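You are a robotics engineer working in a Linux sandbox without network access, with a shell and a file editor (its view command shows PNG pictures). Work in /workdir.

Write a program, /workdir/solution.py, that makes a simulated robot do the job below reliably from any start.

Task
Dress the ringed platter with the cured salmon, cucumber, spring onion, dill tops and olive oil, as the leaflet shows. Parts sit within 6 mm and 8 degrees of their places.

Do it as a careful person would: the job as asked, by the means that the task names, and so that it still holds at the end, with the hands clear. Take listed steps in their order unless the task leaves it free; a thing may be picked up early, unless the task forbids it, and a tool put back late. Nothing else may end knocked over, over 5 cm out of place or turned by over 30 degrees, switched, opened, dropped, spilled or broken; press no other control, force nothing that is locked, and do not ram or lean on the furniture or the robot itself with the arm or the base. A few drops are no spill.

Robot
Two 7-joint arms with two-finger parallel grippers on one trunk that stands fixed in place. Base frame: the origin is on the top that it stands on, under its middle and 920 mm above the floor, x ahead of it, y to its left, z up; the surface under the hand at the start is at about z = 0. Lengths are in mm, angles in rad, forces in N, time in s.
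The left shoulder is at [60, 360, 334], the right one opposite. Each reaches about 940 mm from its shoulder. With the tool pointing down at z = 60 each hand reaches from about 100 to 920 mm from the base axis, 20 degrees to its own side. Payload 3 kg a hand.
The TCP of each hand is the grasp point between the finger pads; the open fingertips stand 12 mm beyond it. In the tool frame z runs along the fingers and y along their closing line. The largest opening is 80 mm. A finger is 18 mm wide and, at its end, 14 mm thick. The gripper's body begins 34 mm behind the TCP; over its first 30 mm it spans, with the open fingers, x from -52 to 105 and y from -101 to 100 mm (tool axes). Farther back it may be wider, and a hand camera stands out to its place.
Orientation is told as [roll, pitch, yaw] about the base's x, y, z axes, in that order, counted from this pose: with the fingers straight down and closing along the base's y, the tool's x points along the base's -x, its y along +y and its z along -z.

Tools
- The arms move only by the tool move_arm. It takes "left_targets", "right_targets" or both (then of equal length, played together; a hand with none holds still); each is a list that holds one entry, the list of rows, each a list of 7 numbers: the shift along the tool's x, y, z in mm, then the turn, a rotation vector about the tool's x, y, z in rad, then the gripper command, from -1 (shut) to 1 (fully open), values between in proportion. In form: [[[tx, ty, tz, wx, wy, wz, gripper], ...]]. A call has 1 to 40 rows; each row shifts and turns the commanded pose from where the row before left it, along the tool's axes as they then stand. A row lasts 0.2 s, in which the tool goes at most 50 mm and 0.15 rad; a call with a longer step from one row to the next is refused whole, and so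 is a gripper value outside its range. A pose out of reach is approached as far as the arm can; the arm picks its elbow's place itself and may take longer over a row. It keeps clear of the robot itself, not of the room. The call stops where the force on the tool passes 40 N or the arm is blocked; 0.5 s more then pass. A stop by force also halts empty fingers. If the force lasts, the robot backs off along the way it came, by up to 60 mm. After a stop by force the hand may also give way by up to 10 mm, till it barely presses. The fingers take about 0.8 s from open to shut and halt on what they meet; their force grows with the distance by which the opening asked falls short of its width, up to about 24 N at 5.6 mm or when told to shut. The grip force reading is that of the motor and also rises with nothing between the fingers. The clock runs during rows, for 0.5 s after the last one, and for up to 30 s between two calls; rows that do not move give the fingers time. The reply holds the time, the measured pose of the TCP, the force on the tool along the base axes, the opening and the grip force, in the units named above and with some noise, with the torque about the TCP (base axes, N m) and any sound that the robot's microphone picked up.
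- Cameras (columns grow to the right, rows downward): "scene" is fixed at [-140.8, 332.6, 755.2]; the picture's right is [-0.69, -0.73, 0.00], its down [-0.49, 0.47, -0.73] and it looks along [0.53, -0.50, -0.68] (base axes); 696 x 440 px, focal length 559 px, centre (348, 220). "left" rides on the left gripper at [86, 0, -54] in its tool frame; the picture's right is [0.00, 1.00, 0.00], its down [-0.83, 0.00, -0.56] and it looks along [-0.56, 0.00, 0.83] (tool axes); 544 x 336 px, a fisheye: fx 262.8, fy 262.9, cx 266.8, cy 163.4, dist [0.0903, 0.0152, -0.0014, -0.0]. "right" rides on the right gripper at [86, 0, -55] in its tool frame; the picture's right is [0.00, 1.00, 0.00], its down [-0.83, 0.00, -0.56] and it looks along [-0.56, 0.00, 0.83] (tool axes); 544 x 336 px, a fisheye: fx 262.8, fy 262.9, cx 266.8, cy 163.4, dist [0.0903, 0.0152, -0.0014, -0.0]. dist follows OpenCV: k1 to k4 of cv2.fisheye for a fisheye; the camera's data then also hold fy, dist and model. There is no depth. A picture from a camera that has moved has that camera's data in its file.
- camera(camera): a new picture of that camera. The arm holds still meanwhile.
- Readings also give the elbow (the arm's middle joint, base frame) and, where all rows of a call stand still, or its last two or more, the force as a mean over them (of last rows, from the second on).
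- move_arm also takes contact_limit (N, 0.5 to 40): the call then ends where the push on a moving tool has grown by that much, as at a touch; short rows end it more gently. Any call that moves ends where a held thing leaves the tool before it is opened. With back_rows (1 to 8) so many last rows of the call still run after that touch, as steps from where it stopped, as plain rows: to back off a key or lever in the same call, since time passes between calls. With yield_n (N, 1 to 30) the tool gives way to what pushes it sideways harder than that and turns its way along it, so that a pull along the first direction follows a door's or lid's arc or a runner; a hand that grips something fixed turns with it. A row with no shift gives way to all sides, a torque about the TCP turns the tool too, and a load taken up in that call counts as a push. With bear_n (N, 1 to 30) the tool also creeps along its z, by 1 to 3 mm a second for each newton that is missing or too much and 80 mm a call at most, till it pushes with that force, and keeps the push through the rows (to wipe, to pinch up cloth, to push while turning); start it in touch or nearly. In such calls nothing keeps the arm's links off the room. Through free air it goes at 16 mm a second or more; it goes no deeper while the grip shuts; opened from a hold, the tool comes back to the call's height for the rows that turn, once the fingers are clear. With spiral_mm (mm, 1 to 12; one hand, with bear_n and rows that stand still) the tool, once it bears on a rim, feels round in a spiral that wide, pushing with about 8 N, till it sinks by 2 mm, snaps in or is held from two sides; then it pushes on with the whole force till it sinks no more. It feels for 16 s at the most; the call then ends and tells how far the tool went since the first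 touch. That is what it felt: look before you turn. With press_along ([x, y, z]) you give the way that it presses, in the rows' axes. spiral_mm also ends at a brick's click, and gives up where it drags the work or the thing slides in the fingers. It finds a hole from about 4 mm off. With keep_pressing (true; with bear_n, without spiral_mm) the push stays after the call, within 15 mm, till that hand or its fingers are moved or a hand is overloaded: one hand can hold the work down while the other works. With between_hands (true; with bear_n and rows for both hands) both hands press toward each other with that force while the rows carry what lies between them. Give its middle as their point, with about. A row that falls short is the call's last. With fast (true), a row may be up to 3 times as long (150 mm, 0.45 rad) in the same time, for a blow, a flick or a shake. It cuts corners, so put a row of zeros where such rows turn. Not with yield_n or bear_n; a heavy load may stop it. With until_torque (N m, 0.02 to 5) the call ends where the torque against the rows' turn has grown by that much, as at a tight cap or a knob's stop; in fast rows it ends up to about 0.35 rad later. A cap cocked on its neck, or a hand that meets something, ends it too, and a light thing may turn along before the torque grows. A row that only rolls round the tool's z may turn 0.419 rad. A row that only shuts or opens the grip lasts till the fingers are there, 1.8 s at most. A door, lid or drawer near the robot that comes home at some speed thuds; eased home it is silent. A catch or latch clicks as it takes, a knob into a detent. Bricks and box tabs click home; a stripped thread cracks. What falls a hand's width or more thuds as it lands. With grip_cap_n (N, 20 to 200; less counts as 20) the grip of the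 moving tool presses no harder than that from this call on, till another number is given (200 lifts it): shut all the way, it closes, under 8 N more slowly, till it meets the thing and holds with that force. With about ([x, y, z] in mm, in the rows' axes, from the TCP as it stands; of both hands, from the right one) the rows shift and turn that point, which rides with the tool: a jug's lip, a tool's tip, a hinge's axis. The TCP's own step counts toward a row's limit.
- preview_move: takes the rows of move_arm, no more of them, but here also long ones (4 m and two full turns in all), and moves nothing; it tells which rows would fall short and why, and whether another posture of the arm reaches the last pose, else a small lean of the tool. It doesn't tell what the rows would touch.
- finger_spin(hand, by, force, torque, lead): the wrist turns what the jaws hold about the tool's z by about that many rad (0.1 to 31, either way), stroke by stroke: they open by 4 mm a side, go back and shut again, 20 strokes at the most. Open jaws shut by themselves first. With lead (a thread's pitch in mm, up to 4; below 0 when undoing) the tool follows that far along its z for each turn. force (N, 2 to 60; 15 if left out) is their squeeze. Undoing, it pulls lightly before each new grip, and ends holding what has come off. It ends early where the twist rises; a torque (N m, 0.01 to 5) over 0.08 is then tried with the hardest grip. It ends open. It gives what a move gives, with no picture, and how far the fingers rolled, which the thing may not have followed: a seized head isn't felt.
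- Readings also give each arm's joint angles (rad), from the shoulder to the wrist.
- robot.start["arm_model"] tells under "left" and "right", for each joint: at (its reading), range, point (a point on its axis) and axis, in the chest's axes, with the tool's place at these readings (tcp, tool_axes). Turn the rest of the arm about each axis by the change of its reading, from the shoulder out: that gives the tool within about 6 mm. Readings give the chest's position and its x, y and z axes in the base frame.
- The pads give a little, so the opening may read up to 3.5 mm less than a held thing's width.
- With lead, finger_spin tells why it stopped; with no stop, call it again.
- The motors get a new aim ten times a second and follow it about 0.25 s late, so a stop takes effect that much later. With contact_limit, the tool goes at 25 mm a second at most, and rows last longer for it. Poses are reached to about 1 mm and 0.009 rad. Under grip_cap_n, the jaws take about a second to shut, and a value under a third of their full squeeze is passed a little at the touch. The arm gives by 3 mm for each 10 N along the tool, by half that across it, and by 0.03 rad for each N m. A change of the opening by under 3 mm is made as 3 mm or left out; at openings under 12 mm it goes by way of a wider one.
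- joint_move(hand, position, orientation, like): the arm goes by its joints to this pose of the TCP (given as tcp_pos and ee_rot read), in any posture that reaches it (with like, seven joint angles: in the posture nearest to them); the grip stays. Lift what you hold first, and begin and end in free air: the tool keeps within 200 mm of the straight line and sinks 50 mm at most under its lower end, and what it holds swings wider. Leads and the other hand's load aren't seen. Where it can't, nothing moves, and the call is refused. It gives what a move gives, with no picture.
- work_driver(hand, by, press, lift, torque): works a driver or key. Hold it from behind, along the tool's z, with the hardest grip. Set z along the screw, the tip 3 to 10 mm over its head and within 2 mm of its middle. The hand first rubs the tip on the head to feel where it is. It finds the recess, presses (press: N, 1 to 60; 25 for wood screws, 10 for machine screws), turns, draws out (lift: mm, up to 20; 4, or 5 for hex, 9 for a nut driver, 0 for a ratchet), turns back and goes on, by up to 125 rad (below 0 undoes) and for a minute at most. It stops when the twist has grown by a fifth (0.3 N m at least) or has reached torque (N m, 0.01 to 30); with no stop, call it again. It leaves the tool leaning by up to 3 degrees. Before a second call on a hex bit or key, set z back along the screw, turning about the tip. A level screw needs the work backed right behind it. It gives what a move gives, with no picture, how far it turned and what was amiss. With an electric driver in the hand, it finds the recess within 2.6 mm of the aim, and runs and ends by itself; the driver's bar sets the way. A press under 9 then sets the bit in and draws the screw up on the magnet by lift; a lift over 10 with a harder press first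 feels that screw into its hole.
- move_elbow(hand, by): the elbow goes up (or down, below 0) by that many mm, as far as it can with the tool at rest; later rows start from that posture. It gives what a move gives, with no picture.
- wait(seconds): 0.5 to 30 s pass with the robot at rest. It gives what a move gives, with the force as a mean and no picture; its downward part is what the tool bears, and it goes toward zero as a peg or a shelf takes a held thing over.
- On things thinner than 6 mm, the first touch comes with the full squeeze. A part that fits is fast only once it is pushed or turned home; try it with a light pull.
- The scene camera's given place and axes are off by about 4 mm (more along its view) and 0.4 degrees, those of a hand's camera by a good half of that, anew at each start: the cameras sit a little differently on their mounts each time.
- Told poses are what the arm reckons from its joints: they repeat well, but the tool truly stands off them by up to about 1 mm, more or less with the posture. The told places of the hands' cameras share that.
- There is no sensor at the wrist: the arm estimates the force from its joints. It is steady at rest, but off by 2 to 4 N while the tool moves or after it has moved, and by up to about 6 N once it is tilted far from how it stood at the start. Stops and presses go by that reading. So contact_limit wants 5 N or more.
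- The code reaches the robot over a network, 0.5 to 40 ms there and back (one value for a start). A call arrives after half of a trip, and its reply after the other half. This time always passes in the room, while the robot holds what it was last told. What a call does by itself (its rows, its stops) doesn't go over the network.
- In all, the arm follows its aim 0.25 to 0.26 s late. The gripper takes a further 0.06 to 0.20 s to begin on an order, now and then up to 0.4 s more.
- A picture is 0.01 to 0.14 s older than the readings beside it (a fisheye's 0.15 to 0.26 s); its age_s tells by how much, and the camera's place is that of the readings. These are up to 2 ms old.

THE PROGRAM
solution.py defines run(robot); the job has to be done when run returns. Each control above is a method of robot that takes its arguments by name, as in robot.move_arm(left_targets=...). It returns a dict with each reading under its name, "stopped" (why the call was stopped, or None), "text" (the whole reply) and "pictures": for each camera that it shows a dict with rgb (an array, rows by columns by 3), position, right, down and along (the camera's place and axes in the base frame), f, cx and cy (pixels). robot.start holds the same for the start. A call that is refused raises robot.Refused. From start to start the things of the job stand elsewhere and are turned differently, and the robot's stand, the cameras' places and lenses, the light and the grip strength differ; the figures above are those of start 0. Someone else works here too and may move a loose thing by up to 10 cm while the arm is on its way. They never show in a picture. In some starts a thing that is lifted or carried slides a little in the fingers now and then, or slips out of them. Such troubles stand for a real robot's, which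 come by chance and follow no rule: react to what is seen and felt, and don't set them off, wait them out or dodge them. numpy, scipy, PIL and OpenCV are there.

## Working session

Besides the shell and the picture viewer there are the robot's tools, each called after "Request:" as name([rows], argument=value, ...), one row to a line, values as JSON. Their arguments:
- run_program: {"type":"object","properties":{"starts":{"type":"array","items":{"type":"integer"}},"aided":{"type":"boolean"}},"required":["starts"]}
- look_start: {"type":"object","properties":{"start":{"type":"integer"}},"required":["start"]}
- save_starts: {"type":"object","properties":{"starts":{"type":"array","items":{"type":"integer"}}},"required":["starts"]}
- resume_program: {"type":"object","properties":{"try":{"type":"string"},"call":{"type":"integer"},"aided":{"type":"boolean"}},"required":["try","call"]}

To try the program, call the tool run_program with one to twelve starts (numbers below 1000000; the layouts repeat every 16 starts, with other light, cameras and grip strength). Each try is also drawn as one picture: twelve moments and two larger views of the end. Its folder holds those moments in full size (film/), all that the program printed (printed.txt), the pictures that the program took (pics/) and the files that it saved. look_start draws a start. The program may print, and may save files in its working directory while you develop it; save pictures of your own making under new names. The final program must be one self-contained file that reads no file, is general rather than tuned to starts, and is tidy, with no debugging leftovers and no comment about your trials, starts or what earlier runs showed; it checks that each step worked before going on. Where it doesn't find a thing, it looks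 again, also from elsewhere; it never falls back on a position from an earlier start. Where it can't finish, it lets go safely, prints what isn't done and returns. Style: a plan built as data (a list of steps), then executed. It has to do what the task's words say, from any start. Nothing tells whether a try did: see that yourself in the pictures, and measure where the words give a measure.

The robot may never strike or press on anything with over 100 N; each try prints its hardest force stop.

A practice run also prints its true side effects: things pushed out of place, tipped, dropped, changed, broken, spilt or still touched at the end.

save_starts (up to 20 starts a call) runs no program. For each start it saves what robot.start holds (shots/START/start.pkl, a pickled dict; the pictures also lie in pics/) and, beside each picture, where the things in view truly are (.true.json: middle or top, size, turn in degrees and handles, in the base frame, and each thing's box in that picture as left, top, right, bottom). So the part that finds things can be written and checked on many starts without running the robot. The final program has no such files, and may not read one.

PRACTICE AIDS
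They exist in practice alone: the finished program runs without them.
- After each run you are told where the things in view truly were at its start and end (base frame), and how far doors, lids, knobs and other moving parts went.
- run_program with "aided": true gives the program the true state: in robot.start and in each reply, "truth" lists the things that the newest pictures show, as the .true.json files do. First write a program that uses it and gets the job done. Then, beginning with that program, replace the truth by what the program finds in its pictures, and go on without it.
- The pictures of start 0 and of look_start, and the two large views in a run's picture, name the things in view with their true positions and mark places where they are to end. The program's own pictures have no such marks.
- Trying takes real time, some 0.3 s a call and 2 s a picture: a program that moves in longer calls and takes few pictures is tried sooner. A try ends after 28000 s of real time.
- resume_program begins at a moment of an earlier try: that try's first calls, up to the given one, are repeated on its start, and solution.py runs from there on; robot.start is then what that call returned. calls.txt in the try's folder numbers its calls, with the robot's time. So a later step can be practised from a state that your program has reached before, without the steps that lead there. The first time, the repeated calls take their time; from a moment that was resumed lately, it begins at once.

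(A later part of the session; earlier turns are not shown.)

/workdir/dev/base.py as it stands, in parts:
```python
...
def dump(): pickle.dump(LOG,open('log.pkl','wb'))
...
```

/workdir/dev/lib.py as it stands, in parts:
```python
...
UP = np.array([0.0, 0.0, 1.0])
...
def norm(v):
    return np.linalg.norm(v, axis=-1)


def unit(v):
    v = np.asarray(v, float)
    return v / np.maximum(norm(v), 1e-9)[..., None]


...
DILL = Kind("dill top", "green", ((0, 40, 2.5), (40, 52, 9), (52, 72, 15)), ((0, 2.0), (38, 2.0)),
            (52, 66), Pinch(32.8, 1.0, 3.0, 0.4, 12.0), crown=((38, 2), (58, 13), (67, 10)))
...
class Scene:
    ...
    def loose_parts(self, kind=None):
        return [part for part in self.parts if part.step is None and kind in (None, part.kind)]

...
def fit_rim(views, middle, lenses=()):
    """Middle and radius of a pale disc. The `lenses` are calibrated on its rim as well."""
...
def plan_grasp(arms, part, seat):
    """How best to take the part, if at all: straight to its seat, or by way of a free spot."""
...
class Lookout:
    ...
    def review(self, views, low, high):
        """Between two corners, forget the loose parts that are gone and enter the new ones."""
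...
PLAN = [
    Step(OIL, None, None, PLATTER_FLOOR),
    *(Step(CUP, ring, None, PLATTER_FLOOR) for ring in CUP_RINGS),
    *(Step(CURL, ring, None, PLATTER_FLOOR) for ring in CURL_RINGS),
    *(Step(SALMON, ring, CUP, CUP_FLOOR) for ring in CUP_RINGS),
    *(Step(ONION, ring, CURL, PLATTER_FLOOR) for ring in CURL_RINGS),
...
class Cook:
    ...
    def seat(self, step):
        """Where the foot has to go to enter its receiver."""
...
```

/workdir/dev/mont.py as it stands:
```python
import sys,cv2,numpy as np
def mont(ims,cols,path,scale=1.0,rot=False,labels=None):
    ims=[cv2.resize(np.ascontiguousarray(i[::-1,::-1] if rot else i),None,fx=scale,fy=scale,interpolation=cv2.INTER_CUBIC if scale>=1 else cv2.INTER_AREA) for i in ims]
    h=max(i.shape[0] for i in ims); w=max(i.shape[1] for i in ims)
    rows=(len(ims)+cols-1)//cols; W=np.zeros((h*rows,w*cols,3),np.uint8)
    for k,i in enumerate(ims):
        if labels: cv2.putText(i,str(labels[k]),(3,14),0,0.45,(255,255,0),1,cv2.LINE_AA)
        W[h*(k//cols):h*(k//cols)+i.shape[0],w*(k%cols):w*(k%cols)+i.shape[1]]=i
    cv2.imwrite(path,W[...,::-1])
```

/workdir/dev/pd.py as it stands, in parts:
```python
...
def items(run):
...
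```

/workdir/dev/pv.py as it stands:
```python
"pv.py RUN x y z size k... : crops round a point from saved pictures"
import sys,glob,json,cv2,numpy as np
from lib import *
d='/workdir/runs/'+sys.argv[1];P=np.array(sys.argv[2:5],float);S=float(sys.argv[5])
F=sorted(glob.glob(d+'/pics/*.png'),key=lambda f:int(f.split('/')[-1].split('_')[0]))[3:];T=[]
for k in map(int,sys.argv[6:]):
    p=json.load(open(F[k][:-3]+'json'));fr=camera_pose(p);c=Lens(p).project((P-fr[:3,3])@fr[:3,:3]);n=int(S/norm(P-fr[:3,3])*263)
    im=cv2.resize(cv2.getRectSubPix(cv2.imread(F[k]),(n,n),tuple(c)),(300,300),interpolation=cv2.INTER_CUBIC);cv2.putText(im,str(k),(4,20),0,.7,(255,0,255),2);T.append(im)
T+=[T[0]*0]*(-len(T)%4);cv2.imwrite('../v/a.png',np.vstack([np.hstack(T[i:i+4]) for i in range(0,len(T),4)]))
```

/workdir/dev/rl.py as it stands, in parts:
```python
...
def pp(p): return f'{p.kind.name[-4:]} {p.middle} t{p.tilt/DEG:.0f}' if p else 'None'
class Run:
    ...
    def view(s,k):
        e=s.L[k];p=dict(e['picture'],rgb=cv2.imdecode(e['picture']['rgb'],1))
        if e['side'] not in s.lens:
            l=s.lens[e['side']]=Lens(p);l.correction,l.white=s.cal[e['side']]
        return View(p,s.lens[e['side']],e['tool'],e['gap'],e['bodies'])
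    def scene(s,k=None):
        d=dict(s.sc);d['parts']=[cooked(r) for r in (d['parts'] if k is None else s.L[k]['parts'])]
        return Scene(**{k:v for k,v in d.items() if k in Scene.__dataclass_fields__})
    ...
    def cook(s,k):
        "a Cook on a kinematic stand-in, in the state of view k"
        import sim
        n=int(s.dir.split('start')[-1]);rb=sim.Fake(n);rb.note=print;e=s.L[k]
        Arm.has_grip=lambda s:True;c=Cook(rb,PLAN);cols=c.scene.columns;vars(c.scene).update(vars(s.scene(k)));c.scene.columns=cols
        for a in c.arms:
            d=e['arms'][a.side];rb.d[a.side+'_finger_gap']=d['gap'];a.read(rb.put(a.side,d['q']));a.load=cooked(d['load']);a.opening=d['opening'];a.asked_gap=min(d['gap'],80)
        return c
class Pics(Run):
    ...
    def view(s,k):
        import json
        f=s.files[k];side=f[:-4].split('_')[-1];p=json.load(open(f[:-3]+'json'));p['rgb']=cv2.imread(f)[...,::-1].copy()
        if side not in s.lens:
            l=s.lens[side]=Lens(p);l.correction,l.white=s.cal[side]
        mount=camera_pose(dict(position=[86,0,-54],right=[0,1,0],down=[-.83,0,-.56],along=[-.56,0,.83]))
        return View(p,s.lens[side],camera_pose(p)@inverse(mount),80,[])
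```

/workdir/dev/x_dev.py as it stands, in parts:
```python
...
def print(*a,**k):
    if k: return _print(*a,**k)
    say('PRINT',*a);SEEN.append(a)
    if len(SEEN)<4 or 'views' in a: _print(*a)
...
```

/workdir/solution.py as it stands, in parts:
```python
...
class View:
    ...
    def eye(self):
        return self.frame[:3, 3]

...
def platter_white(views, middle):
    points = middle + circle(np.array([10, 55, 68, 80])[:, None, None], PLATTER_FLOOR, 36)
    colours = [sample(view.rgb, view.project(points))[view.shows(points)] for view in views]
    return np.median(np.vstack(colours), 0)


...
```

View /workdir/v/e1.png

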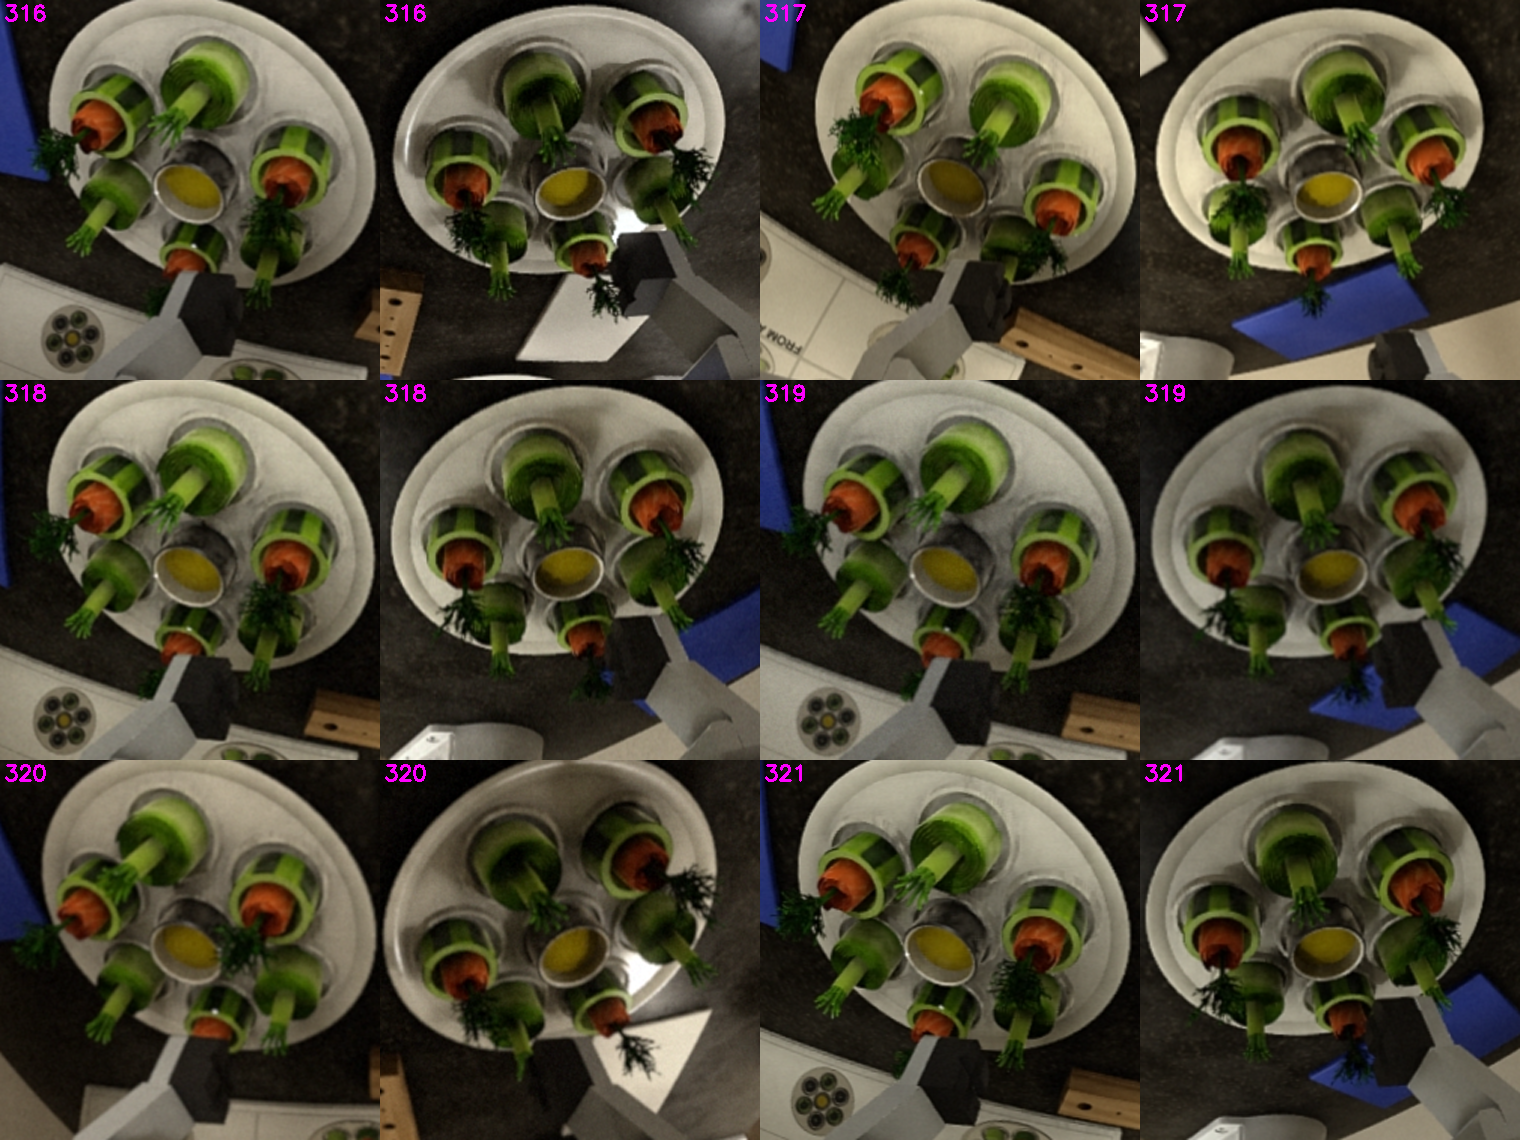

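View /workdir/v/e2.png

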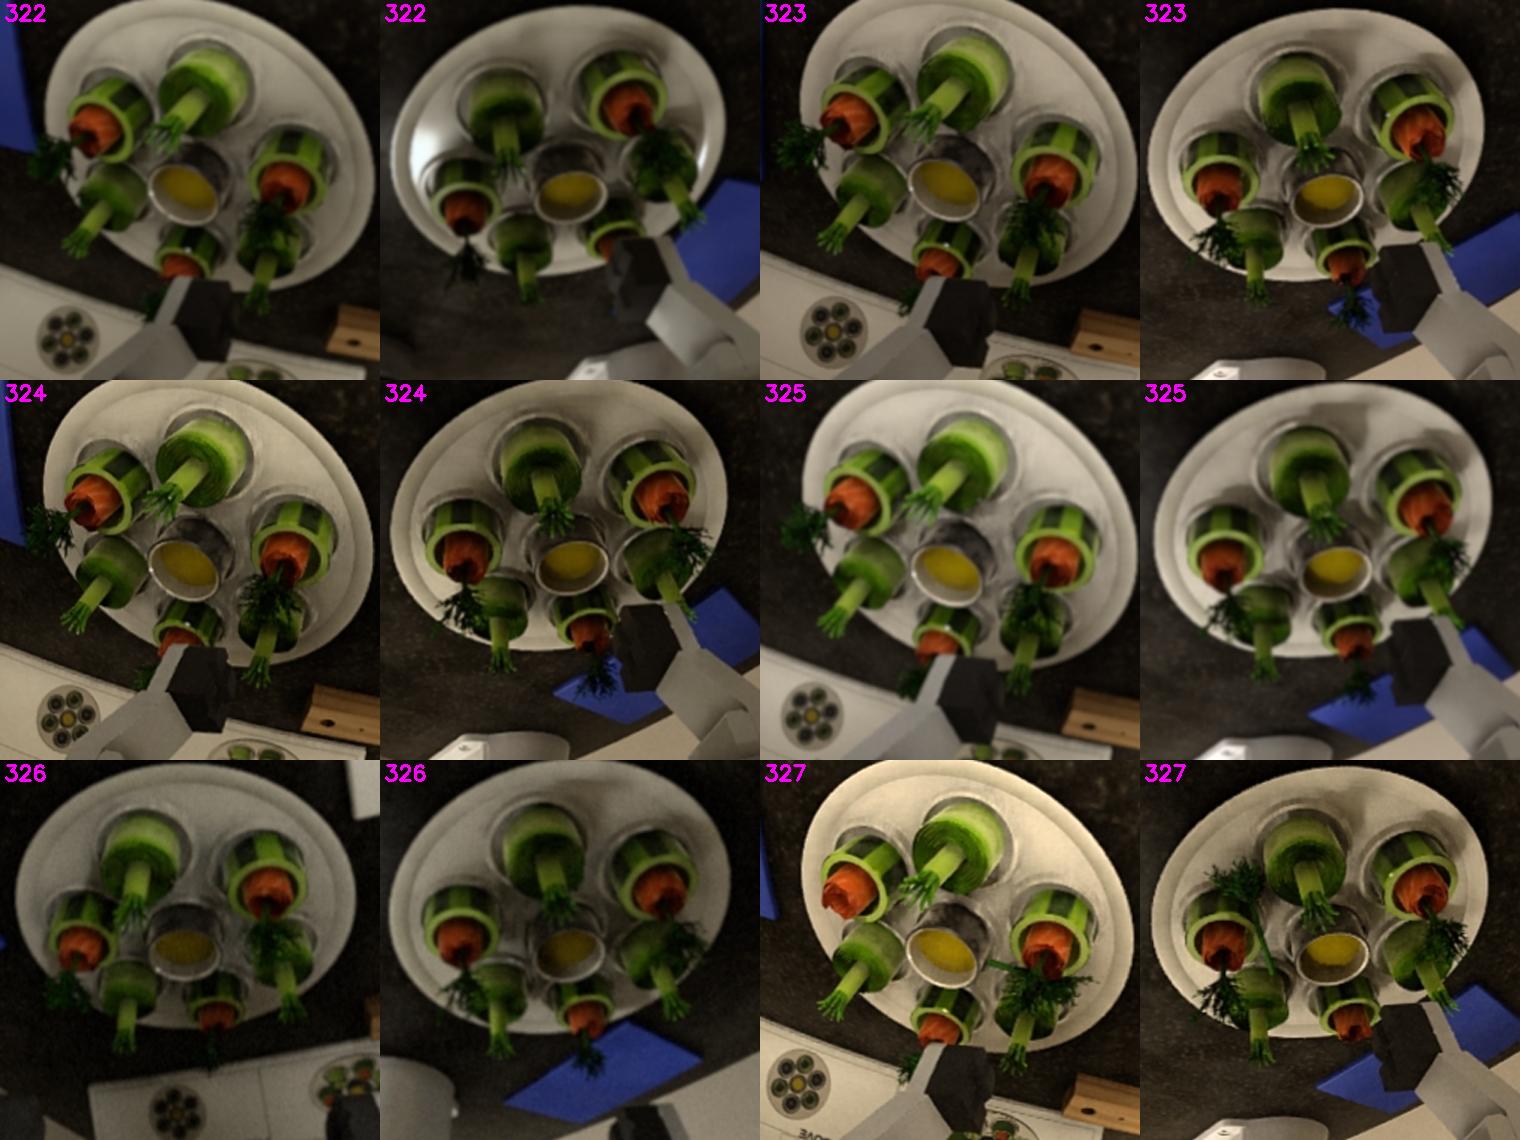

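```bash
cd /workdir/dev; cat > tol84.py <<'E'
import numpy as np
D={316:((350,-120),"c318,-62 s318,-179 d313,-177,-171 k384,-61 o385,-179 c419,-118 s317,-63 d414,-120,-137 k385,-179 o281,-121 c319,-179 s419,-119 d312,-63,-140 k281,-120 o384,-61"),
317:((350,-120),"c318,-179 s317,-179 d416,-117,180 k384,-179 o384,-180 c318,-59 s317,-60 d313,-62,-140 k384,-61 o283,-120 c421,-120 s420,-120 d314,-174,150 k282,-120 o383,-60"),
318:((350,-170),"c318,-229 s318,-112 d415,-169,179 k384,-229 o384,-228 c319,-110 s317,-229 d312,-228,-152 k385,-112 o283,-171 c421,-170 s419,-170 d313,-113,-140 k283,-170 o384,-111"),
319:((350,-120),"c319,-179 s419,-119 d312,-179,-157 k384,-179 o384,-180 c421,-120 s317,-180 d314,-62,-141 k282,-120 o282,-119 c318,-60 s319,-62 d415,-117,180 k384,-60 o384,-61"),
320:((350,-220),"c318,-278 s318,-279 d313,-278,-160 k384,-278 o385,-278 c421,-220 s318,-161 d415,-221,-150 k283,-220 o283,-220 c319,-161 s419,-220 d313,-161,-151 k385,-161 o385,-162"),
321:((350,-120),"c420,-120 s319,-180 d314,-179,-160 k383,-179 o384,-178 c318,-62 s418,-121 d313,-64,-141 k383,-61 o282,-121 c319,-178 s318,-63 d414,-118,179 k283,-120 o383,-61"),
322:((350,-70),"c319,-128 s317,-12 d313,-127,-161 k282,-71 o384,-129 c319,-12 s318,-128 d417,-71,-140 k384,-129 o283,-70 c421,-70 s421,-70 d312,-13,-140 k385,-12 o385,-11"),
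323:((346,-125),"c417,-124 s415,-125 d308,-183,-160 k381,-183 o380,-183 c315,-183 s314,-183 d308,-65,-140 k279,-123 o278,-124 c315,-64 s313,-65 d411,-122,-180 k380,-65 o380,-65"),
324:((350,-120),"c318,-177 s421,-120 d312,-178,-150 k383,-61 o384,-178 c318,-60 s317,-61 d415,-121,-140 k282,-120 o282,-120 c420,-119 s317,-178 d312,-62,-140 k384,-178 o383,-60"),
325:((350,-120),"c317,-59 s316,-59 d313,-61,-148 k386,-60 o385,-180 c318,-179 s318,-180 d312,-179,-158 k384,-180 o282,-121 c421,-120 s419,-121 d414,-119,-180 k282,-120 o386,-60"),
326:((350,-320),"c318,-259 s317,-260 d313,-262,-130 k386,-262 o384,-378 c319,-379 s418,-321 d315,-375,160 k383,-379 o282,-322 c420,-320 s318,-379 d414,-323,-129 k283,-321 o386,-262")}
R=68*np.array([(np.cos(a),np.sin(a)) for a in np.arange(6)*np.pi/3])
for n,(p,s) in D.items():
    w={};box=0
    for t in s.split():
        v=np.array(t[1:].split(','),float);x=v[:2]-p
        if t[0]=='d':
            box=max(box,np.linalg.norm(R-x,axis=1).min())
            a=np.radians(v[2]);x=x-np.array([[np.cos(a),-np.sin(a)],[np.sin(a),np.cos(a)]])@(1.6,-2.45)
        w[t[0]]=max(w.get(t[0],0),np.linalg.norm(R-x,axis=1).min())
    print(n,{k:round(float(v),1) for k,v in w.items()},'dill box',round(box,1))
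E
python3 tol84.py; cat fake.py | head -80; cat rl.py; grep -n -i "left the tool\|thud" ../runs/084_start327/calls.txt | head; sed -n '1,5p' ../runs/084_start327/calls.txt | cut -c1-300
```

```text
316 {'c': 3.0, 's': 2.1, 'd': 3.0, 'k': 1.0, 'o': 1.4} dill box 4.4
317 {'c': 3.0, 's': 2.0, 'd': 2.7, 'k': 0.1, 'o': 1.5} dill box 5.3
318 {'c': 3.2, 's': 2.2, 'd': 2.7, 'k': 1.3, 'o': 1.4} dill box 4.1
319 {'c': 3.0, 's': 3.1, 'd': 2.3, 'k': 1.1, 'o': 1.1} dill box 4.2
320 {'c': 3.0, 's': 2.0, 'd': 2.4, 'k': 1.0, 'o': 1.3} dill box 3.2
321 {'c': 3.1, 's': 3.2, 'd': 3.8, 'k': 1.0, 'o': 1.0} dill box 4.5
322 {'c': 3.1, 's': 3.0, 'd': 3.0, 'k': 1.3, 'o': 1.0} dill box 4.4
323 {'c': 3.7, 's': 2.2, 'd': 1.9, 'k': 2.2, 'o': 1.1} dill box 4.2
324 {'c': 2.8, 's': 3.0, 'd': 2.1, 'k': 1.0, 'o': 1.5} dill box 4.1
325 {'c': 3.0, 's': 2.3, 'd': 2.8, 'k': 2.3, 'o': 2.3} dill box 4.1
326 {'c': 3.0, 's': 2.0, 'd': 3.5, 'k': 2.2, 'o': 2.2} dill box 5.0
"kinematic stand-in for the robot, to debug motion planning offline"
import pickle,numpy as np,sys
sys.path.insert(0,'/workdir')
import solution as S, os
from scipy.spatial.transform import Rotation
class Fake:
    class Refused(Exception): pass
    def __init__(s,n):
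        os.chdir('/workdir');import tr
        s.start=pickle.load(open(f'/workdir/shots/{n}/start.pkl','rb'));s.start['truth']=tr.truth(n);s.d=dict(s.start);os.chdir('/tmp');s.n=0
        s.C={k:S.Chain(s.start['arm_model'][k],np.array([0,0,334.])) for k in ('left','right')}
        s.M={k:S.inverse(s.T(k))@S.camera_pose(s.start['pictures'][k]) for k in s.C}
    def T(s,k): return s.C[k].tool_pose(np.array(s.d[k+'_joint angles']))
    def joint_move(s,hand,position,orientation,like):
        s.n+=1;print(hand,np.round(position),np.round(like,1))
        s.d.update({hand+'_tcp_pos':position,hand+'_ee_rot':orientation,hand+'_joint angles':like});return s.d
    def wait(s,seconds): return s.d
    def camera(s,camera):
        T=s.T(camera)@s.M[camera];p=dict(s.start['pictures'][camera],position=T[:3,3],right=T[:3,0],down=T[:3,1],along=T[:3,2]);return {'pictures':{camera:p}}
if __name__=='__main__': S.run(Fake(int(sys.argv[1])))
"load the log of a dev run"
import pickle,glob,numpy as np,cv2,lib
from lib import *
from data import crop,overlay,compare
from mont import mont
np.set_printoptions(precision=1,suppress=True,linewidth=200)
KINDS={k.name:k for k in (OIL,CUP,CURL,SALMON,ONION,DILL)}
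def cooked(r): return r and Part(KINDS[r[0]],r[1],r[2],step=None if r[3] is None else PLAN[r[3]])
def pp(p): return f'{p.kind.name[-4:]} {p.middle} t{p.tilt/DEG:.0f}' if p else 'None'
class Run:
    def __init__(s,name):
        s.dir=sorted(glob.glob(f'/workdir/runs/*{name}' if '_' in str(name) else f'/workdir/runs/*_start{name}'))[-1]
        s.L,s.sc,s.cal=pickle.load(open(s.dir+'/log.pkl','rb'));s.lens={}
        for f in sorted(glob.glob(s.dir+'/log_*.pkl')): s.L+=pickle.load(open(f,'rb'))
    def view(s,k):
        e=s.L[k];p=dict(e['picture'],rgb=cv2.imdecode(e['picture']['rgb'],1))
        if e['side'] not in s.lens:
            l=s.lens[e['side']]=Lens(p);l.correction,l.white=s.cal[e['side']]
        return View(p,s.lens[e['side']],e['tool'],e['gap'],e['bodies'])
    def scene(s,k=None):
        d=dict(s.sc);d['parts']=[cooked(r) for r in (d['parts'] if k is None else s.L[k]['parts'])]
        return Scene(**{k:v for k,v in d.items() if k in Scene.__dataclass_fields__})
    def where(s,tag): return [k for k,e in enumerate(s.L) if tag in e['tag']]
    def truth(s,k,p):
        T=[t for t in s.L[k]['truth'] if t['name'][-4:]==p.kind.name[-4:] and norm(p.middle-t['centre'])<30]
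        return min(T,key=lambda t:norm(p.middle-t['centre'])) if T else None
    def cook(s,k):
        "a Cook on a kinematic stand-in, in the state of view k"
        import sim
        n=int(s.dir.split('start')[-1]);rb=sim.Fake(n);rb.note=print;e=s.L[k]
        Arm.has_grip=lambda s:True;c=Cook(rb,PLAN);cols=c.scene.columns;vars(c.scene).update(vars(s.scene(k)));c.scene.columns=cols
        for a in c.arms:
            d=e['arms'][a.side];rb.d[a.side+'_finger_gap']=d['gap'];a.read(rb.put(a.side,d['q']));a.load=cooked(d['load']);a.opening=d['opening'];a.asked_gap=min(d['gap'],80)
        return c
class Pics(Run):
    "a dev run whose views come from the saved pictures"
    def __init__(s,name):
        Run.__init__(s,name);s.files=sorted(glob.glob(s.dir+'/pics/*.png'),key=lambda f:int(f.split('/')[-1].split('_')[0]))[3:]
    def view(s,k):
        import json
        f=s.files[k];side=f[:-4].split('_')[-1];p=json.load(open(f[:-3]+'json'));p['rgb']=cv2.imread(f)[...,::-1].copy()
        if side not in s.lens:
            l=s.lens[side]=Lens(p);l.correction,l.white=s.cal[side]
        mount=camera_pose(dict(position=[86,0,-54],right=[0,1,0],down=[-.83,0,-.56],along=[-.56,0,.83]))
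        return View(p,s.lens[side],camera_pose(p)@inverse(mount),80,[])
1 3.0 s joint_move
2 4.7 s joint_move
3 5.8 s wait
4 5.8 s camera
5 7.3 s joint_move
```

```bash
cd /workdir/dev; export OMP_NUM_THREADS=1; cat > t152.py <<'E'
from rl import *
import json
r=Pics('083_start311');sc=r.scene();
r.files=sorted(glob.glob('/workdir/runs/084_start327/pics/*.png'),key=lambda f:int(f.split('/')[-1].split('_')[0]))[3:]
r.cal={k:(np.eye(4),v[1]) for k,v in r.cal.items()}
N=len(r.files);print(N)
V=[r.view(k) for k in range(N-3,N)]
w=platter_white(V,np.array([350,-120,0.]))
for k in range(170,N):
    v=r.view(k);v.lens.white=w
    print(k,r.files[k].split('/')[-1],v.eye,end=' | ' if k%3 else '\n')
print([pp(p) for p in sc.parts])
E
python3 t152.py; sed -n 1150,1400p ../solution.py | sed -n 1,200p
```

```text
307
170 856_right.png [512.2 104.  158. ] | 171 884_right.png [310.9   6.6 168.2]
172 887_right.png [286.  146.5 168.2] | 173 890_right.png [169.1   6.4 168.9] | 174 897_left.png [233.1  80.5 175.1]
175 917_left.png [579.4 -52.3 192.2] | 176 919_right.png [ 536.8 -329.9  177. ] | 177 923_left.png [ 513.7 -169.4  112.6]
178 927_left.png [ 513.  -170.4  103.9] | 179 930_left.png [ 513.3 -169.5   93.3] | 180 934_left.png [ 512.8 -170.3   83.2]
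181 959_right.png [ 549.2 -120.2  122. ] | 182 962_right.png [350.    4.1 129.7] | 183 966_right.png [ 312.3 -212.4  129.5]
184 970_right.png [290.7 -84.1 219.7] | 185 973_right.png [337.1 -93.3 219.6] | 186 976_right.png [290.5 -37.9 219.2]
187 982_left.png [416.3 169.9 190.1] | 188 985_left.png [524.8 262.  189.3] | 189 988_left.png [596.9 139.1 189.4]
190 995_right.png [475.2  81.6 159.6] | 191 1018_right.png [ 569.9 -178.5  253.8] | 192 1020_left.png [541.6 111.6 177.5]
193 1024_right.png [229.1 -86.  176.6] | 194 1027_right.png [231.  -88.1 165.7] | 195 1031_right.png [230.5 -88.7 155.3]
196 1036_right.png [230.8 -88.9 144.5] | 197 1039_right.png [230.8 -88.9 144.5] | 198 1044_right.png [229.4 -85.8 176.5]
199 1049_right.png [293.6  80.1 128.7] | 200 1052_right.png [ 293.8 -202.7  128.4] | 201 1055_right.png [461.5 -61.5 128.6]
202 1058_right.png [374.3  39.3 211.7] | 203 1061_right.png [423.7 -96.4 211.9] | 204 1064_right.png [ 261.9 -156.   211.6]
205 1067_right.png [211.7 -20.  211.8] | 206 1070_right.png [290.9 -84.6 219.4] | 207 1073_right.png [337.4 -93.  219.8]
208 1076_right.png [291.1 -38.4 219.3] | 209 1079_right.png [ 388.9 -138.7  184.9] | 210 1082_right.png [255.4 -90.3 184.3]
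211 1085_right.png [413.8  -0.1 183.9] | 212 1089_right.png [300.5 -93.1 219. ] | 213 1092_right.png [284.6 -49.4 219.6]
214 1095_right.png [346.3 -84.8 219.3] | 215 1098_right.png [550.8  21.3 156.7] | 216 1102_right.png [525.9 160.4 156.5]
217 1106_right.png [689.9 101.4 157.4] | 218 1110_right.png [490.2 141.2 115. ] | 219 1146_right.png [224.7 -25.5 166.7]
220 1150_right.png [332.5  66.3 166.5] | 221 1153_right.png [223.5 157.3 166.6] | 222 1157_right.png [240.7  60.2 182.6]
223 1176_right.png [ 580.9 -188.1  215.9] | 224 1178_left.png [537.8  89.6 177.9] | 225 1183_right.png [409.1  -5.5 138. ]
226 1186_right.png [410.2  -6.1 127.2] | 227 1190_right.png [409.9  -5.9 118.1] | 228 1211_right.png [284.4 -48.8 219.5]
229 1214_right.png [336.5 -93.3 219.2] | 230 1217_right.png [324.5 -26.1 219.7] | 231 1220_right.png [169.1   6.2 170.4]
232 1223_right.png [310.7   6.3 169.8] | 233 1226_right.png [286.2 146.  169.9] | 234 1229_right.png [232.9  49.2 175.5]
235 1249_right.png [ 579.6 -187.8  190.9] | 236 1251_left.png [537.6  89.1 177.5] | 237 1255_right.png [421.4 -40.3 113.8]
238 1259_right.png [421.7 -41.2 102.4] | 239 1263_right.png [421.8 -41.4  93.7] | 240 1266_right.png [421.7 -42.4  82.1]
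241 1291_right.png [293.   79.4 128.6] | 242 1294_right.png [ 294.2 -202.5  129. ] | 243 1297_right.png [461.5 -62.1 128.3]
244 1300_right.png [ 290.5 -203.2  219.6] | 245 1303_right.png [ 345.8 -203.3  219.9] | 246 1306_right.png [ 290.2 -156.6  220. ]
247 1309_right.png [ 390.4 -137.9  181.1] | 248 1312_right.png [414.5   1.8 181.7] | 249 1315_right.png [273.7   1.7 181.5]
250 1318_right.png [ 290.7 -201.8  219.9] | 251 1321_right.png [ 345.9 -201.9  219.9] | 252 1324_right.png [ 291.2 -155.6  219.9]
253 1327_right.png [ 327.7 -152.2  181. ] | 254 1330_right.png [430.6 -92.4 180.8] | 255 1334_right.png [389.4  19.5 181.3]
256 1337_right.png [ 291.2 -202.6  219.7] | 257 1340_right.png [ 290.8 -155.9  219.4] | 258 1343_right.png [ 346.5 -202.2  219.3]
259 1347_right.png [ 328.7 -151.6  180.9] | 260 1350_right.png [414.8   0.  180.2] | 261 1353_right.png [298.2  20.2 180.8]
262 1356_right.png [ 290.2 -202.1  219.4] | 263 1360_right.png [ 346.6 -201.6  219.6] | 264 1363_right.png [ 290.3 -155.4  220. ]
265 1366_right.png [ 328.4 -151.9  179.8] | 266 1369_right.png [414.7  -1.  180. ] | 267 1372_right.png [297.5  19.1 179.4]
268 1375_right.png [ 290.5 -202.1  220. ] | 269 1378_right.png [ 346.3 -202.5  219.7] | 270 1381_right.png [ 290.8 -155.2  219.2]
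271 1384_right.png [ 390.4 -141.   180.2] | 272 1387_right.png [414.3  -1.  180.5] | 273 1390_right.png [297.3  19.4 180.3]
274 1394_right.png [ 290.7 -202.4  219.6] | 275 1397_right.png [ 346.5 -202.5  219.2] | 276 1400_right.png [ 290.9 -156.   219.4]
277 1403_right.png [ 327.9 -151.8  180.8] | 278 1406_right.png [430.  -29.  180.7] | 279 1409_right.png [327.   30.6 181.1]
280 1412_right.png [ 291.4 -202.4  219.4] | 281 1415_right.png [ 290.7 -155.8  220. ] | 282 1418_right.png [ 345.7 -202.3  219.6]
283 1421_right.png [ 386.2 -141.4  192.4] | 284 1424_right.png [410.   -1.2 191.8] | 285 1427_right.png [292.8  18.5 192.1]
286 1431_right.png [ 290.5 -202.2  220. ] | 287 1434_right.png [ 346.4 -202.   220.1] | 288 1437_right.png [ 290.8 -155.5  219.8]
289 1440_right.png [ 327.6 -151.8  180.6] | 290 1443_right.png [415.3  -0.6 180.3] | 291 1446_right.png [297.7  19.2 180.7]
292 1449_right.png [ 290.7 -202.4  220.3] | 293 1452_right.png [ 347.  -202.1  219.7] | 294 1455_right.png [ 291.2 -155.4  219.9]
295 1458_right.png [ 389.5 -141.1  180.6] | 296 1461_right.png [414.2  -0.8 180.6] | 297 1464_right.png [297.9  19.2 180.6]
298 1468_right.png [292.7  81.7 129.2] | 299 1471_right.png [ 293.  -200.9  128.7] | 300 1474_right.png [461.4 -59.  128.4]
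301 1477_right.png [ 547.7 -119.2  121.5] | 302 1480_right.png [348.1   4.5 129.6] | 303 1484_right.png [ 310.4 -211.7  129.8]
304 1487_right.png [ 491.4 -237.5  214. ] | 305 1490_right.png [441.6  39.8 213.3] | 306 1493_right.png [177.7 -57.4 213.6]
['dish [ 348.3 -120.1   23.3] t0', ' cup [ 418.6 -119.2   22.6] t1', ' cup [316.7 -60.8  22.8] t0', ' cup [ 317.2 -178.7   23. ] t0', 'curl [383.9 -61.7  22.6] t0', 'curl [ 282.5 -120.3   24.4] t0', 'curl [ 382.6 -179.7   23.4] t0', 'roll [ 420.7 -118.9   33.8] t0', 'roll [316.5 -61.1  33.7] t0', 'roll [ 317.2 -179.    33.8] t0', 'rush [384.7 -60.6  42. ] t2', 'rush [ 282.5 -119.3   41.8] t3', 'rush [ 382.  -180.2   42.3] t1', ' top [ 418.  -121.1   54.4] t3', ' top [313.8 -63.2  54.1] t7', ' top [ 315.5 -179.1   54. ] t1']
        index = seed[..., None, :] + way[..., None, :] * steps[:, None]
        return ndimage.map_coordinates(soft, np.moveaxis(index, -1, 0), order=1)

    score = along(seeds[:, None], ways, np.linspace(-6.5, 6.5, 10)).mean(-1)
    k, j = np.unravel_index(score.argmax(), score.shape)
    if score[k, j] < 0.33:
        return None
    steps = np.arange(0, 14, 0.5)
    ends = [sign * steps[np.cumsum(along(seeds[k], sign * ways[j], steps) - 0.3).argmax()]
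            for sign in (-1, 1)]
    return [points[tuple(seeds[k])] + VOXEL * end * ways[j] for end in ends]


def find_parts_in_rack(views, scene, points):
    """Enter in the scene the parts in the holes of the rack that it lacks."""
    for foot in carried(scene.rack, np.array([(x, 0, RACK_FLOOR) for x in RACK_HOLES])):
        stalk = foot + circle(1.5, 0, 4) + UP * np.arange(26, 56, 3)[:, None, None]
        if (norm(points[..., 0, :] - foot).min() < 10 and scene.has_room_for(Part(ONION, foot, UP))
                and carve(views, stalk, "green", scene).mean() > 0.5):
            near = best_views(views, foot + 40 * UP)
            guesses = [fit(Part(kind, foot, UP), near, scene, SOCKETED)[0]
                       for kind in (ONION, DILL)]
            cover = overlaps(guesses, near, scene)
            if cover.max() > 0.25:
                scene.parts.append(guesses[cover.argmax()])


def find_slender_parts(views, scene, points):
    """Enter in the scene the onion brushes and dill tops that it lacks."""
    filled = carve(views, points, "green", scene) * scene.may_hold_part(points)
    while (ends := longest_streak(filled, points)) is not None:
        middle, axis = np.mean(ends, 0), unit(ends[1] - ends[0] + 1e-3 * UP)
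        near = best_views(views, middle)
        guesses = [Part(kind, head - way * (kind.height + 1), way) for kind in (ONION, DILL)
                   for head, way in zip(ends, (-axis, axis))]
        guesses = [fit(guess, near, scene, ROUGH)[0] for guess in guesses]
        guesses = [replace(guess, foot=guess.at(shift)) for guess in guesses
                   for shift in range(-32, 25, 4)]
        cover = overlaps(guesses, near, scene)
        part, agreement = fit(guesses[cover.argmax()], near, scene, CLOSE)
        streak = Part(ONION, middle - axis * ONION.height / 2, axis)
        filled *= streak.distance(points) > 1
        if agreement > FAIR_AGREEMENT and scene.has_room_for(part):
            scene.parts.append(part)
            left = filled > 0.1
            filled[left] = carve(views, points[left], "green", scene)


def find_fallen_dill(views, scene, points):
    """Enter in the scene a dill top that lies among the parts on the platter.

    There only its bluer green tells it apart: first its head, then the stem that leaves it.
    """
    def filled(places):
        return consensus(views, places, lambda view: cv2.dilate(view.mask("dill"), None), 0.3) ** 2

    free = (scene.support(points) == PLATTER_FLOOR) & (np.abs(points[..., 2] - 32) < 23)
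    free[free] = sum(view.shows(points[free]) for view in views) > 2
    for part in scene.parts:
        if part.kind is not OIL:
            free[free] = part.distance(points[free]) > 6 * part.kind.slender
    bulk = np.zeros(free.shape)
    bulk[free] = filled(points[free])
    bulk = ndimage.gaussian_filter(bulk, 1.8)
    if bulk.max() < 0.2:
        return
    head = points.reshape(-1, 3)[bulk.argmax()]
    heads = points[norm(points - head) < 6]
    axes = np.vstack([sign * upward_directions(600) for sign in (-1, 1)])
    stem = filled(heads[:, None, None] - axes[:, None] * np.arange(28, 57, 4)[:, None]).mean(-1)
    k, j = np.unravel_index(stem.argmax(), stem.shape)
    guess = Part(replace(DILL, colour="dill"), heads[k] - 58 * axes[j], axes[j])
    part, agreement = fit(guess, best_views(views, head), scene, CLOSE, scene.parts)
    if min(stem[k, j], agreement) > 0.35 and scene.has_room_for(part):
        scene.parts.append(replace(part, kind=DILL))


def find_parts(views, scene, low, high):
    """Enter in the scene all parts between two corners of the counter that it lacks."""
    points = np.stack(np.mgrid[low[0]:high[0]:VOXEL, low[1]:high[1]:VOXEL, 2:96:VOXEL], -1)
    known = len(scene.parts)
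    for kind in (CURL, SALMON, OIL):
        find_round_parts(views, scene, points, kind)
    if scene.rack is not None:
        find_parts_in_rack(views, scene, points)
    find_slender_parts(views, scene, points)
    for part in scene.parts[known:]:
        measure(part, views, scene)
    for part in scene.parts[known:][::-1]:
        if not scene.has_room_for(part):
            scene.parts.remove(part)
    find_fallen_dill(views, scene, points)


def is_gone(part, views, scene):
    """Whether a view has a free sight of where the part was, and does not show it there."""
    if part.kind.slender:
        core = np.array([part.at(h) for h in np.linspace(4, 0.85 * part.kind.height, 16)])
    else:
        height = part.kind.outline[0][0] + 3 if part.kind is OIL else 0.75 * part.kind.height
        core = carried(part.frame, circle(0.55 * part.kind.radius, height, 16))
    shares = []
    for view in views:
        free = view.shows(core) & ~scene.hides(core, view.eye, [part])
        if free.sum() > 5:
            mask = cv2.dilate(view.mask(part.kind.colour), np.ones((5, 5)))
            shares.append(sample(mask, view.project(core[free])).mean())
    return bool(shares) and np.mean(shares) < 0.6


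def belly_in_hand(load, gap):
    """The way to a held dill top's belly, which has not always lain underneath."""
    felt = np.array([gap, load.at(58)[1], load.axis[1] / DEG])
    bearing = DILL_HOLDS[min(DILL_HOLDS, key=lambda hold: norm((felt - hold) / (0.7, 0.5, 6)))]
    if bearing is None:
        return load.belly
    return turn(load.axis, bearing * DEG) @ unit(np.cross(np.eye(3)[1], load.axis))


def bushy_side(dill):
    return unit(TO_BUSHY_SIDE @ dill.belly * [1, 1, 0])


def measure(part, views, scene):
    """Bring a part of the scene up to date, and tell whether the views bear it out."""
    views = best_views(views, part.middle)
    found, agreement = fit(part, views, scene, CLOSE, [part])
    if agreement < FAIR_AGREEMENT:
        return False
    found = settled(found, views, scene, [part])
    part.foot, part.axis = found.foot, found.axis
    return True


def measure_seated(part, views, scene):
    """The same for a part that was set into another; a slender one can only tip in its hole."""
    found, agreement = fit(part, views, scene, LEVEL, [part])
    needed = 0.3 if part.kind is OIL else FAIR_AGREEMENT  # its rim hardly shows against white
    if agreement < needed or is_gone(part, views, scene):
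        return False
    if part.kind.slender:
        part.axis = unit(found.at(part.kind.outline[-1][0] - 4) - part.foot)
    else:
        part.foot = found.foot
    return True


def centre_on_top(roll, views):
    """Set a seated roll's place right by its bright top; the shade round it looks red as well."""
    shifts = 0.25 * np.mgrid[-16:17, -16:17, :1].reshape(3, -1).T
    top = circle(np.arange(6.5, 12)[:, None, None], 21, 36).reshape(-1, 3)
    flesh = consensus(views, roll.foot + shifts[:, None] + top,
                      lambda view: view.mask("red") * view.rgb[..., 0])
    roll.foot = roll.foot + shifts[np.argmax(flesh @ norm(top[:, :2]))]


def match_sprigs(dill, views):
    """Turn and tip a dill top about where it is, till its sprigs lie on streaks in the views."""
    random = np.random.default_rng(0)
    head, sprigs = pose(dill.at(50), swing(UP, dill.axis)), SPRIGS - 50 * UP
    streaks = {view: view.mask("sprig") - cv2.GaussianBlur(view.mask("sprig"), (0, 0), 2.2)
               for view in views}

    def frames(changes):
        """The head, shifted along its three axes and turned about them."""
        x, y, z = (turn(axis, changes[..., 3 + k] * DEG) for k, axis in enumerate(np.eye(3)))
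        return head @ pose(changes[..., :3], x @ y @ z)

    def climb(changes, spread, count):
        for _ in range(7):
            tries = changes + spread * random.normal(size=(count, *changes.shape))
            scores = consensus(views, carried(frames(tries), sprigs), streaks.get).mean(-1)
            best = np.take_along_axis(tries, np.argsort(-scores, 0)[:count // 10, :, None], 0)
            changes, spread = best.mean(0), (spread + best.std(0)) / 2
        return changes[[scores.max(0).argmax()]]

    spins = np.outer(np.arange(0, 360, 20), np.eye(6)[5])
    rough = climb(spins, np.array([1.2, 1.2, 0.7, 3.5, 3.5, 10]), 100)
    frame = frames(climb(rough, np.array([0.5, 0.5, 0.5, 1.5, 1.5, 2.5]), 300))[0]
    dill.axis, dill.belly = frame[:3, 2], frame[:3, :3] @ TO_BUSHY_SIDE[0]
    dill.foot = frame[:3, 3] - 50 * dill.axis


def measure_planted(dill, roll, views):
    """Bring a dill top in a roll up to date, and tell whether the views show it there."""
    offsets = np.mgrid[-22:23, -22:23, 44:66].reshape(3, -1).T
    leaves = np.prod([sample(view.mask("leaf"), view.project(roll.foot + offsets))
                      for view in views], 0)
    head = leaves @ offsets / (leaves.sum() + 1)
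    if leaves.sum() < 300 or norm(head[:2]) > 13:
        return False
    dill.foot, dill.axis = roll.foot, unit(head + 8 * UP)
    match_sprigs(dill, views)
    return True


# ---------------------------------------------------------------- moving an arm

BODY_MARGIN = 33.0    # what the robot keeps between its own links
ARMS_MARGIN = 12.0    # kept between the two arms on top of that
```

```bash
cd /workdir/dev; export OMP_NUM_THREADS=1; python3 pv.py 084_start327 325 -60 50 130 193 194 195 196 197 199 200 201 295 296 297 300
```

```text
(no output)
```

View /workdir/v/a.png

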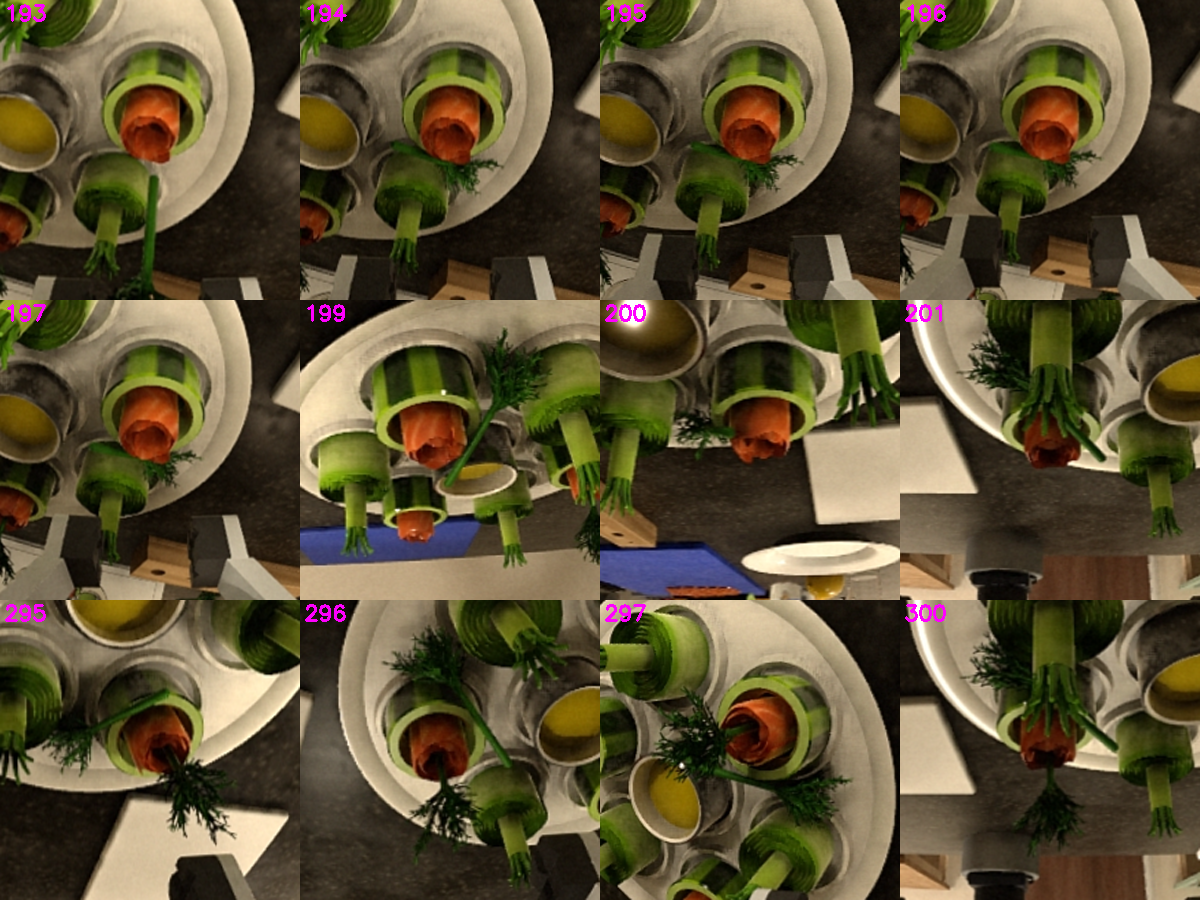

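```bash
cd /workdir/dev; export OMP_NUM_THREADS=1; cat > t153.py <<'E'
from rl import *
import json,time
def setup():
    r=Pics('083_start311');c=r.cook(len(r.L)-1);sc=c.scene
    r.files=sorted(glob.glob('/workdir/runs/084_start327/pics/*.png'),key=lambda f:int(f.split('/')[-1].split('_')[0]))[3:]
    r.cal={k:(np.eye(4),v[1]) for k,v in r.cal.items()}
    N=len(r.files)
    V=[r.view(k) for k in range(4,12)]
    for l in r.lens.values(): l.white=platter_white([v for v in V if v.lens is l],np.array([350,-120,0.]))
    m,rad=fit_rim([r.view(k) for k in range(12)],np.array([350,-120,0.]),list(r.lens.values()))
    for p in sc.parts: p.foot=p.foot+m-sc.platter[:3,3]
    sc.platter[:3,3]=m
    return r,c,sc
if __name__=='__main__':
    r,c,sc=setup();print(sc.platter[:3,3])
    base=list(sc.parts)
    for k in (209,247,253,259,265,271,277,283,289,295):
        sc.parts[:]=base[:14] if k<240 else base[:15]
        V=[r.view(j) for j in range(k,k+3)]
        c.lookout.review(V,np.array([216,-184]),np.array([466,66]))
        print(k,[(pp(p),p.foot,p.axis*10) for p in sc.loose_parts()])
        if k in (209,295):
            pickle.dump([(p.kind.name,p.foot,p.axis) for p in sc.loose_parts()],open(f'fallen{k}.pkl','wb'))
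            part=sc.loose_parts(DILL)[0];part.belly=unit(part.axis*part.axis[2]-UP)
            for cr in (False,True):
                sc.cramped=cr;t=time.time();g=plan_grasp(c.arms,part,c.seat(PLAN[-1]));print(cr,g and (g.arm.side,g.approach.tool,g.cost),time.time()-t)
            sc.cramped=False
E
python3 t153.py
```

```text
[ 350.1 -119.9    0. ]
209 [(' top [344.  -57.9  33.1] t122', array([326.3, -82.8,  52. ]), array([ 4.9,  6.9, -5.3]))]
False None 17.953395128250122
True None 17.55218744277954
247 [(' top [343.5 -60.7  33.2] t119', array([329. , -88.6,  50.7]), array([ 4. ,  7.8, -4.9]))]
253 [(' top [344.3 -60.1  32.8] t118', array([328.6, -87.9,  49.5]), array([ 4.4,  7.7, -4.6]))]
259 [(' top [343.5 -60.7  31.9] t119', array([328.3, -88.4,  49.1]), array([ 4.2,  7.7, -4.8]))]
265 [(' top [343.8 -60.5  32.2] t118', array([328.4, -88.3,  49.2]), array([ 4.3,  7.7, -4.7]))]
271 [(' top [343.8 -60.3  32.6] t118', array([328.3, -88.2,  49.3]), array([ 4.3,  7.8, -4.6]))]
277 [(' top [343.9 -60.3  32.3] t118', array([328.5, -88.1,  49.1]), array([ 4.3,  7.7, -4.7]))]
283 [(' top [344.2 -59.9  32. ] t118', array([328.8, -87.8,  48.8]), array([ 4.3,  7.7, -4.7]))]
289 [(' top [343.8 -60.8  32.3] t118', array([328.2, -88.5,  49.3]), array([ 4.3,  7.7, -4.7]))]
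295 [(' top [343.7 -60.5  32.5] t118', array([328.2, -88.4,  49.2]), array([ 4.3,  7.8, -4.6]))]
False None 19.78218936920166
True None 20.01530957221985
```

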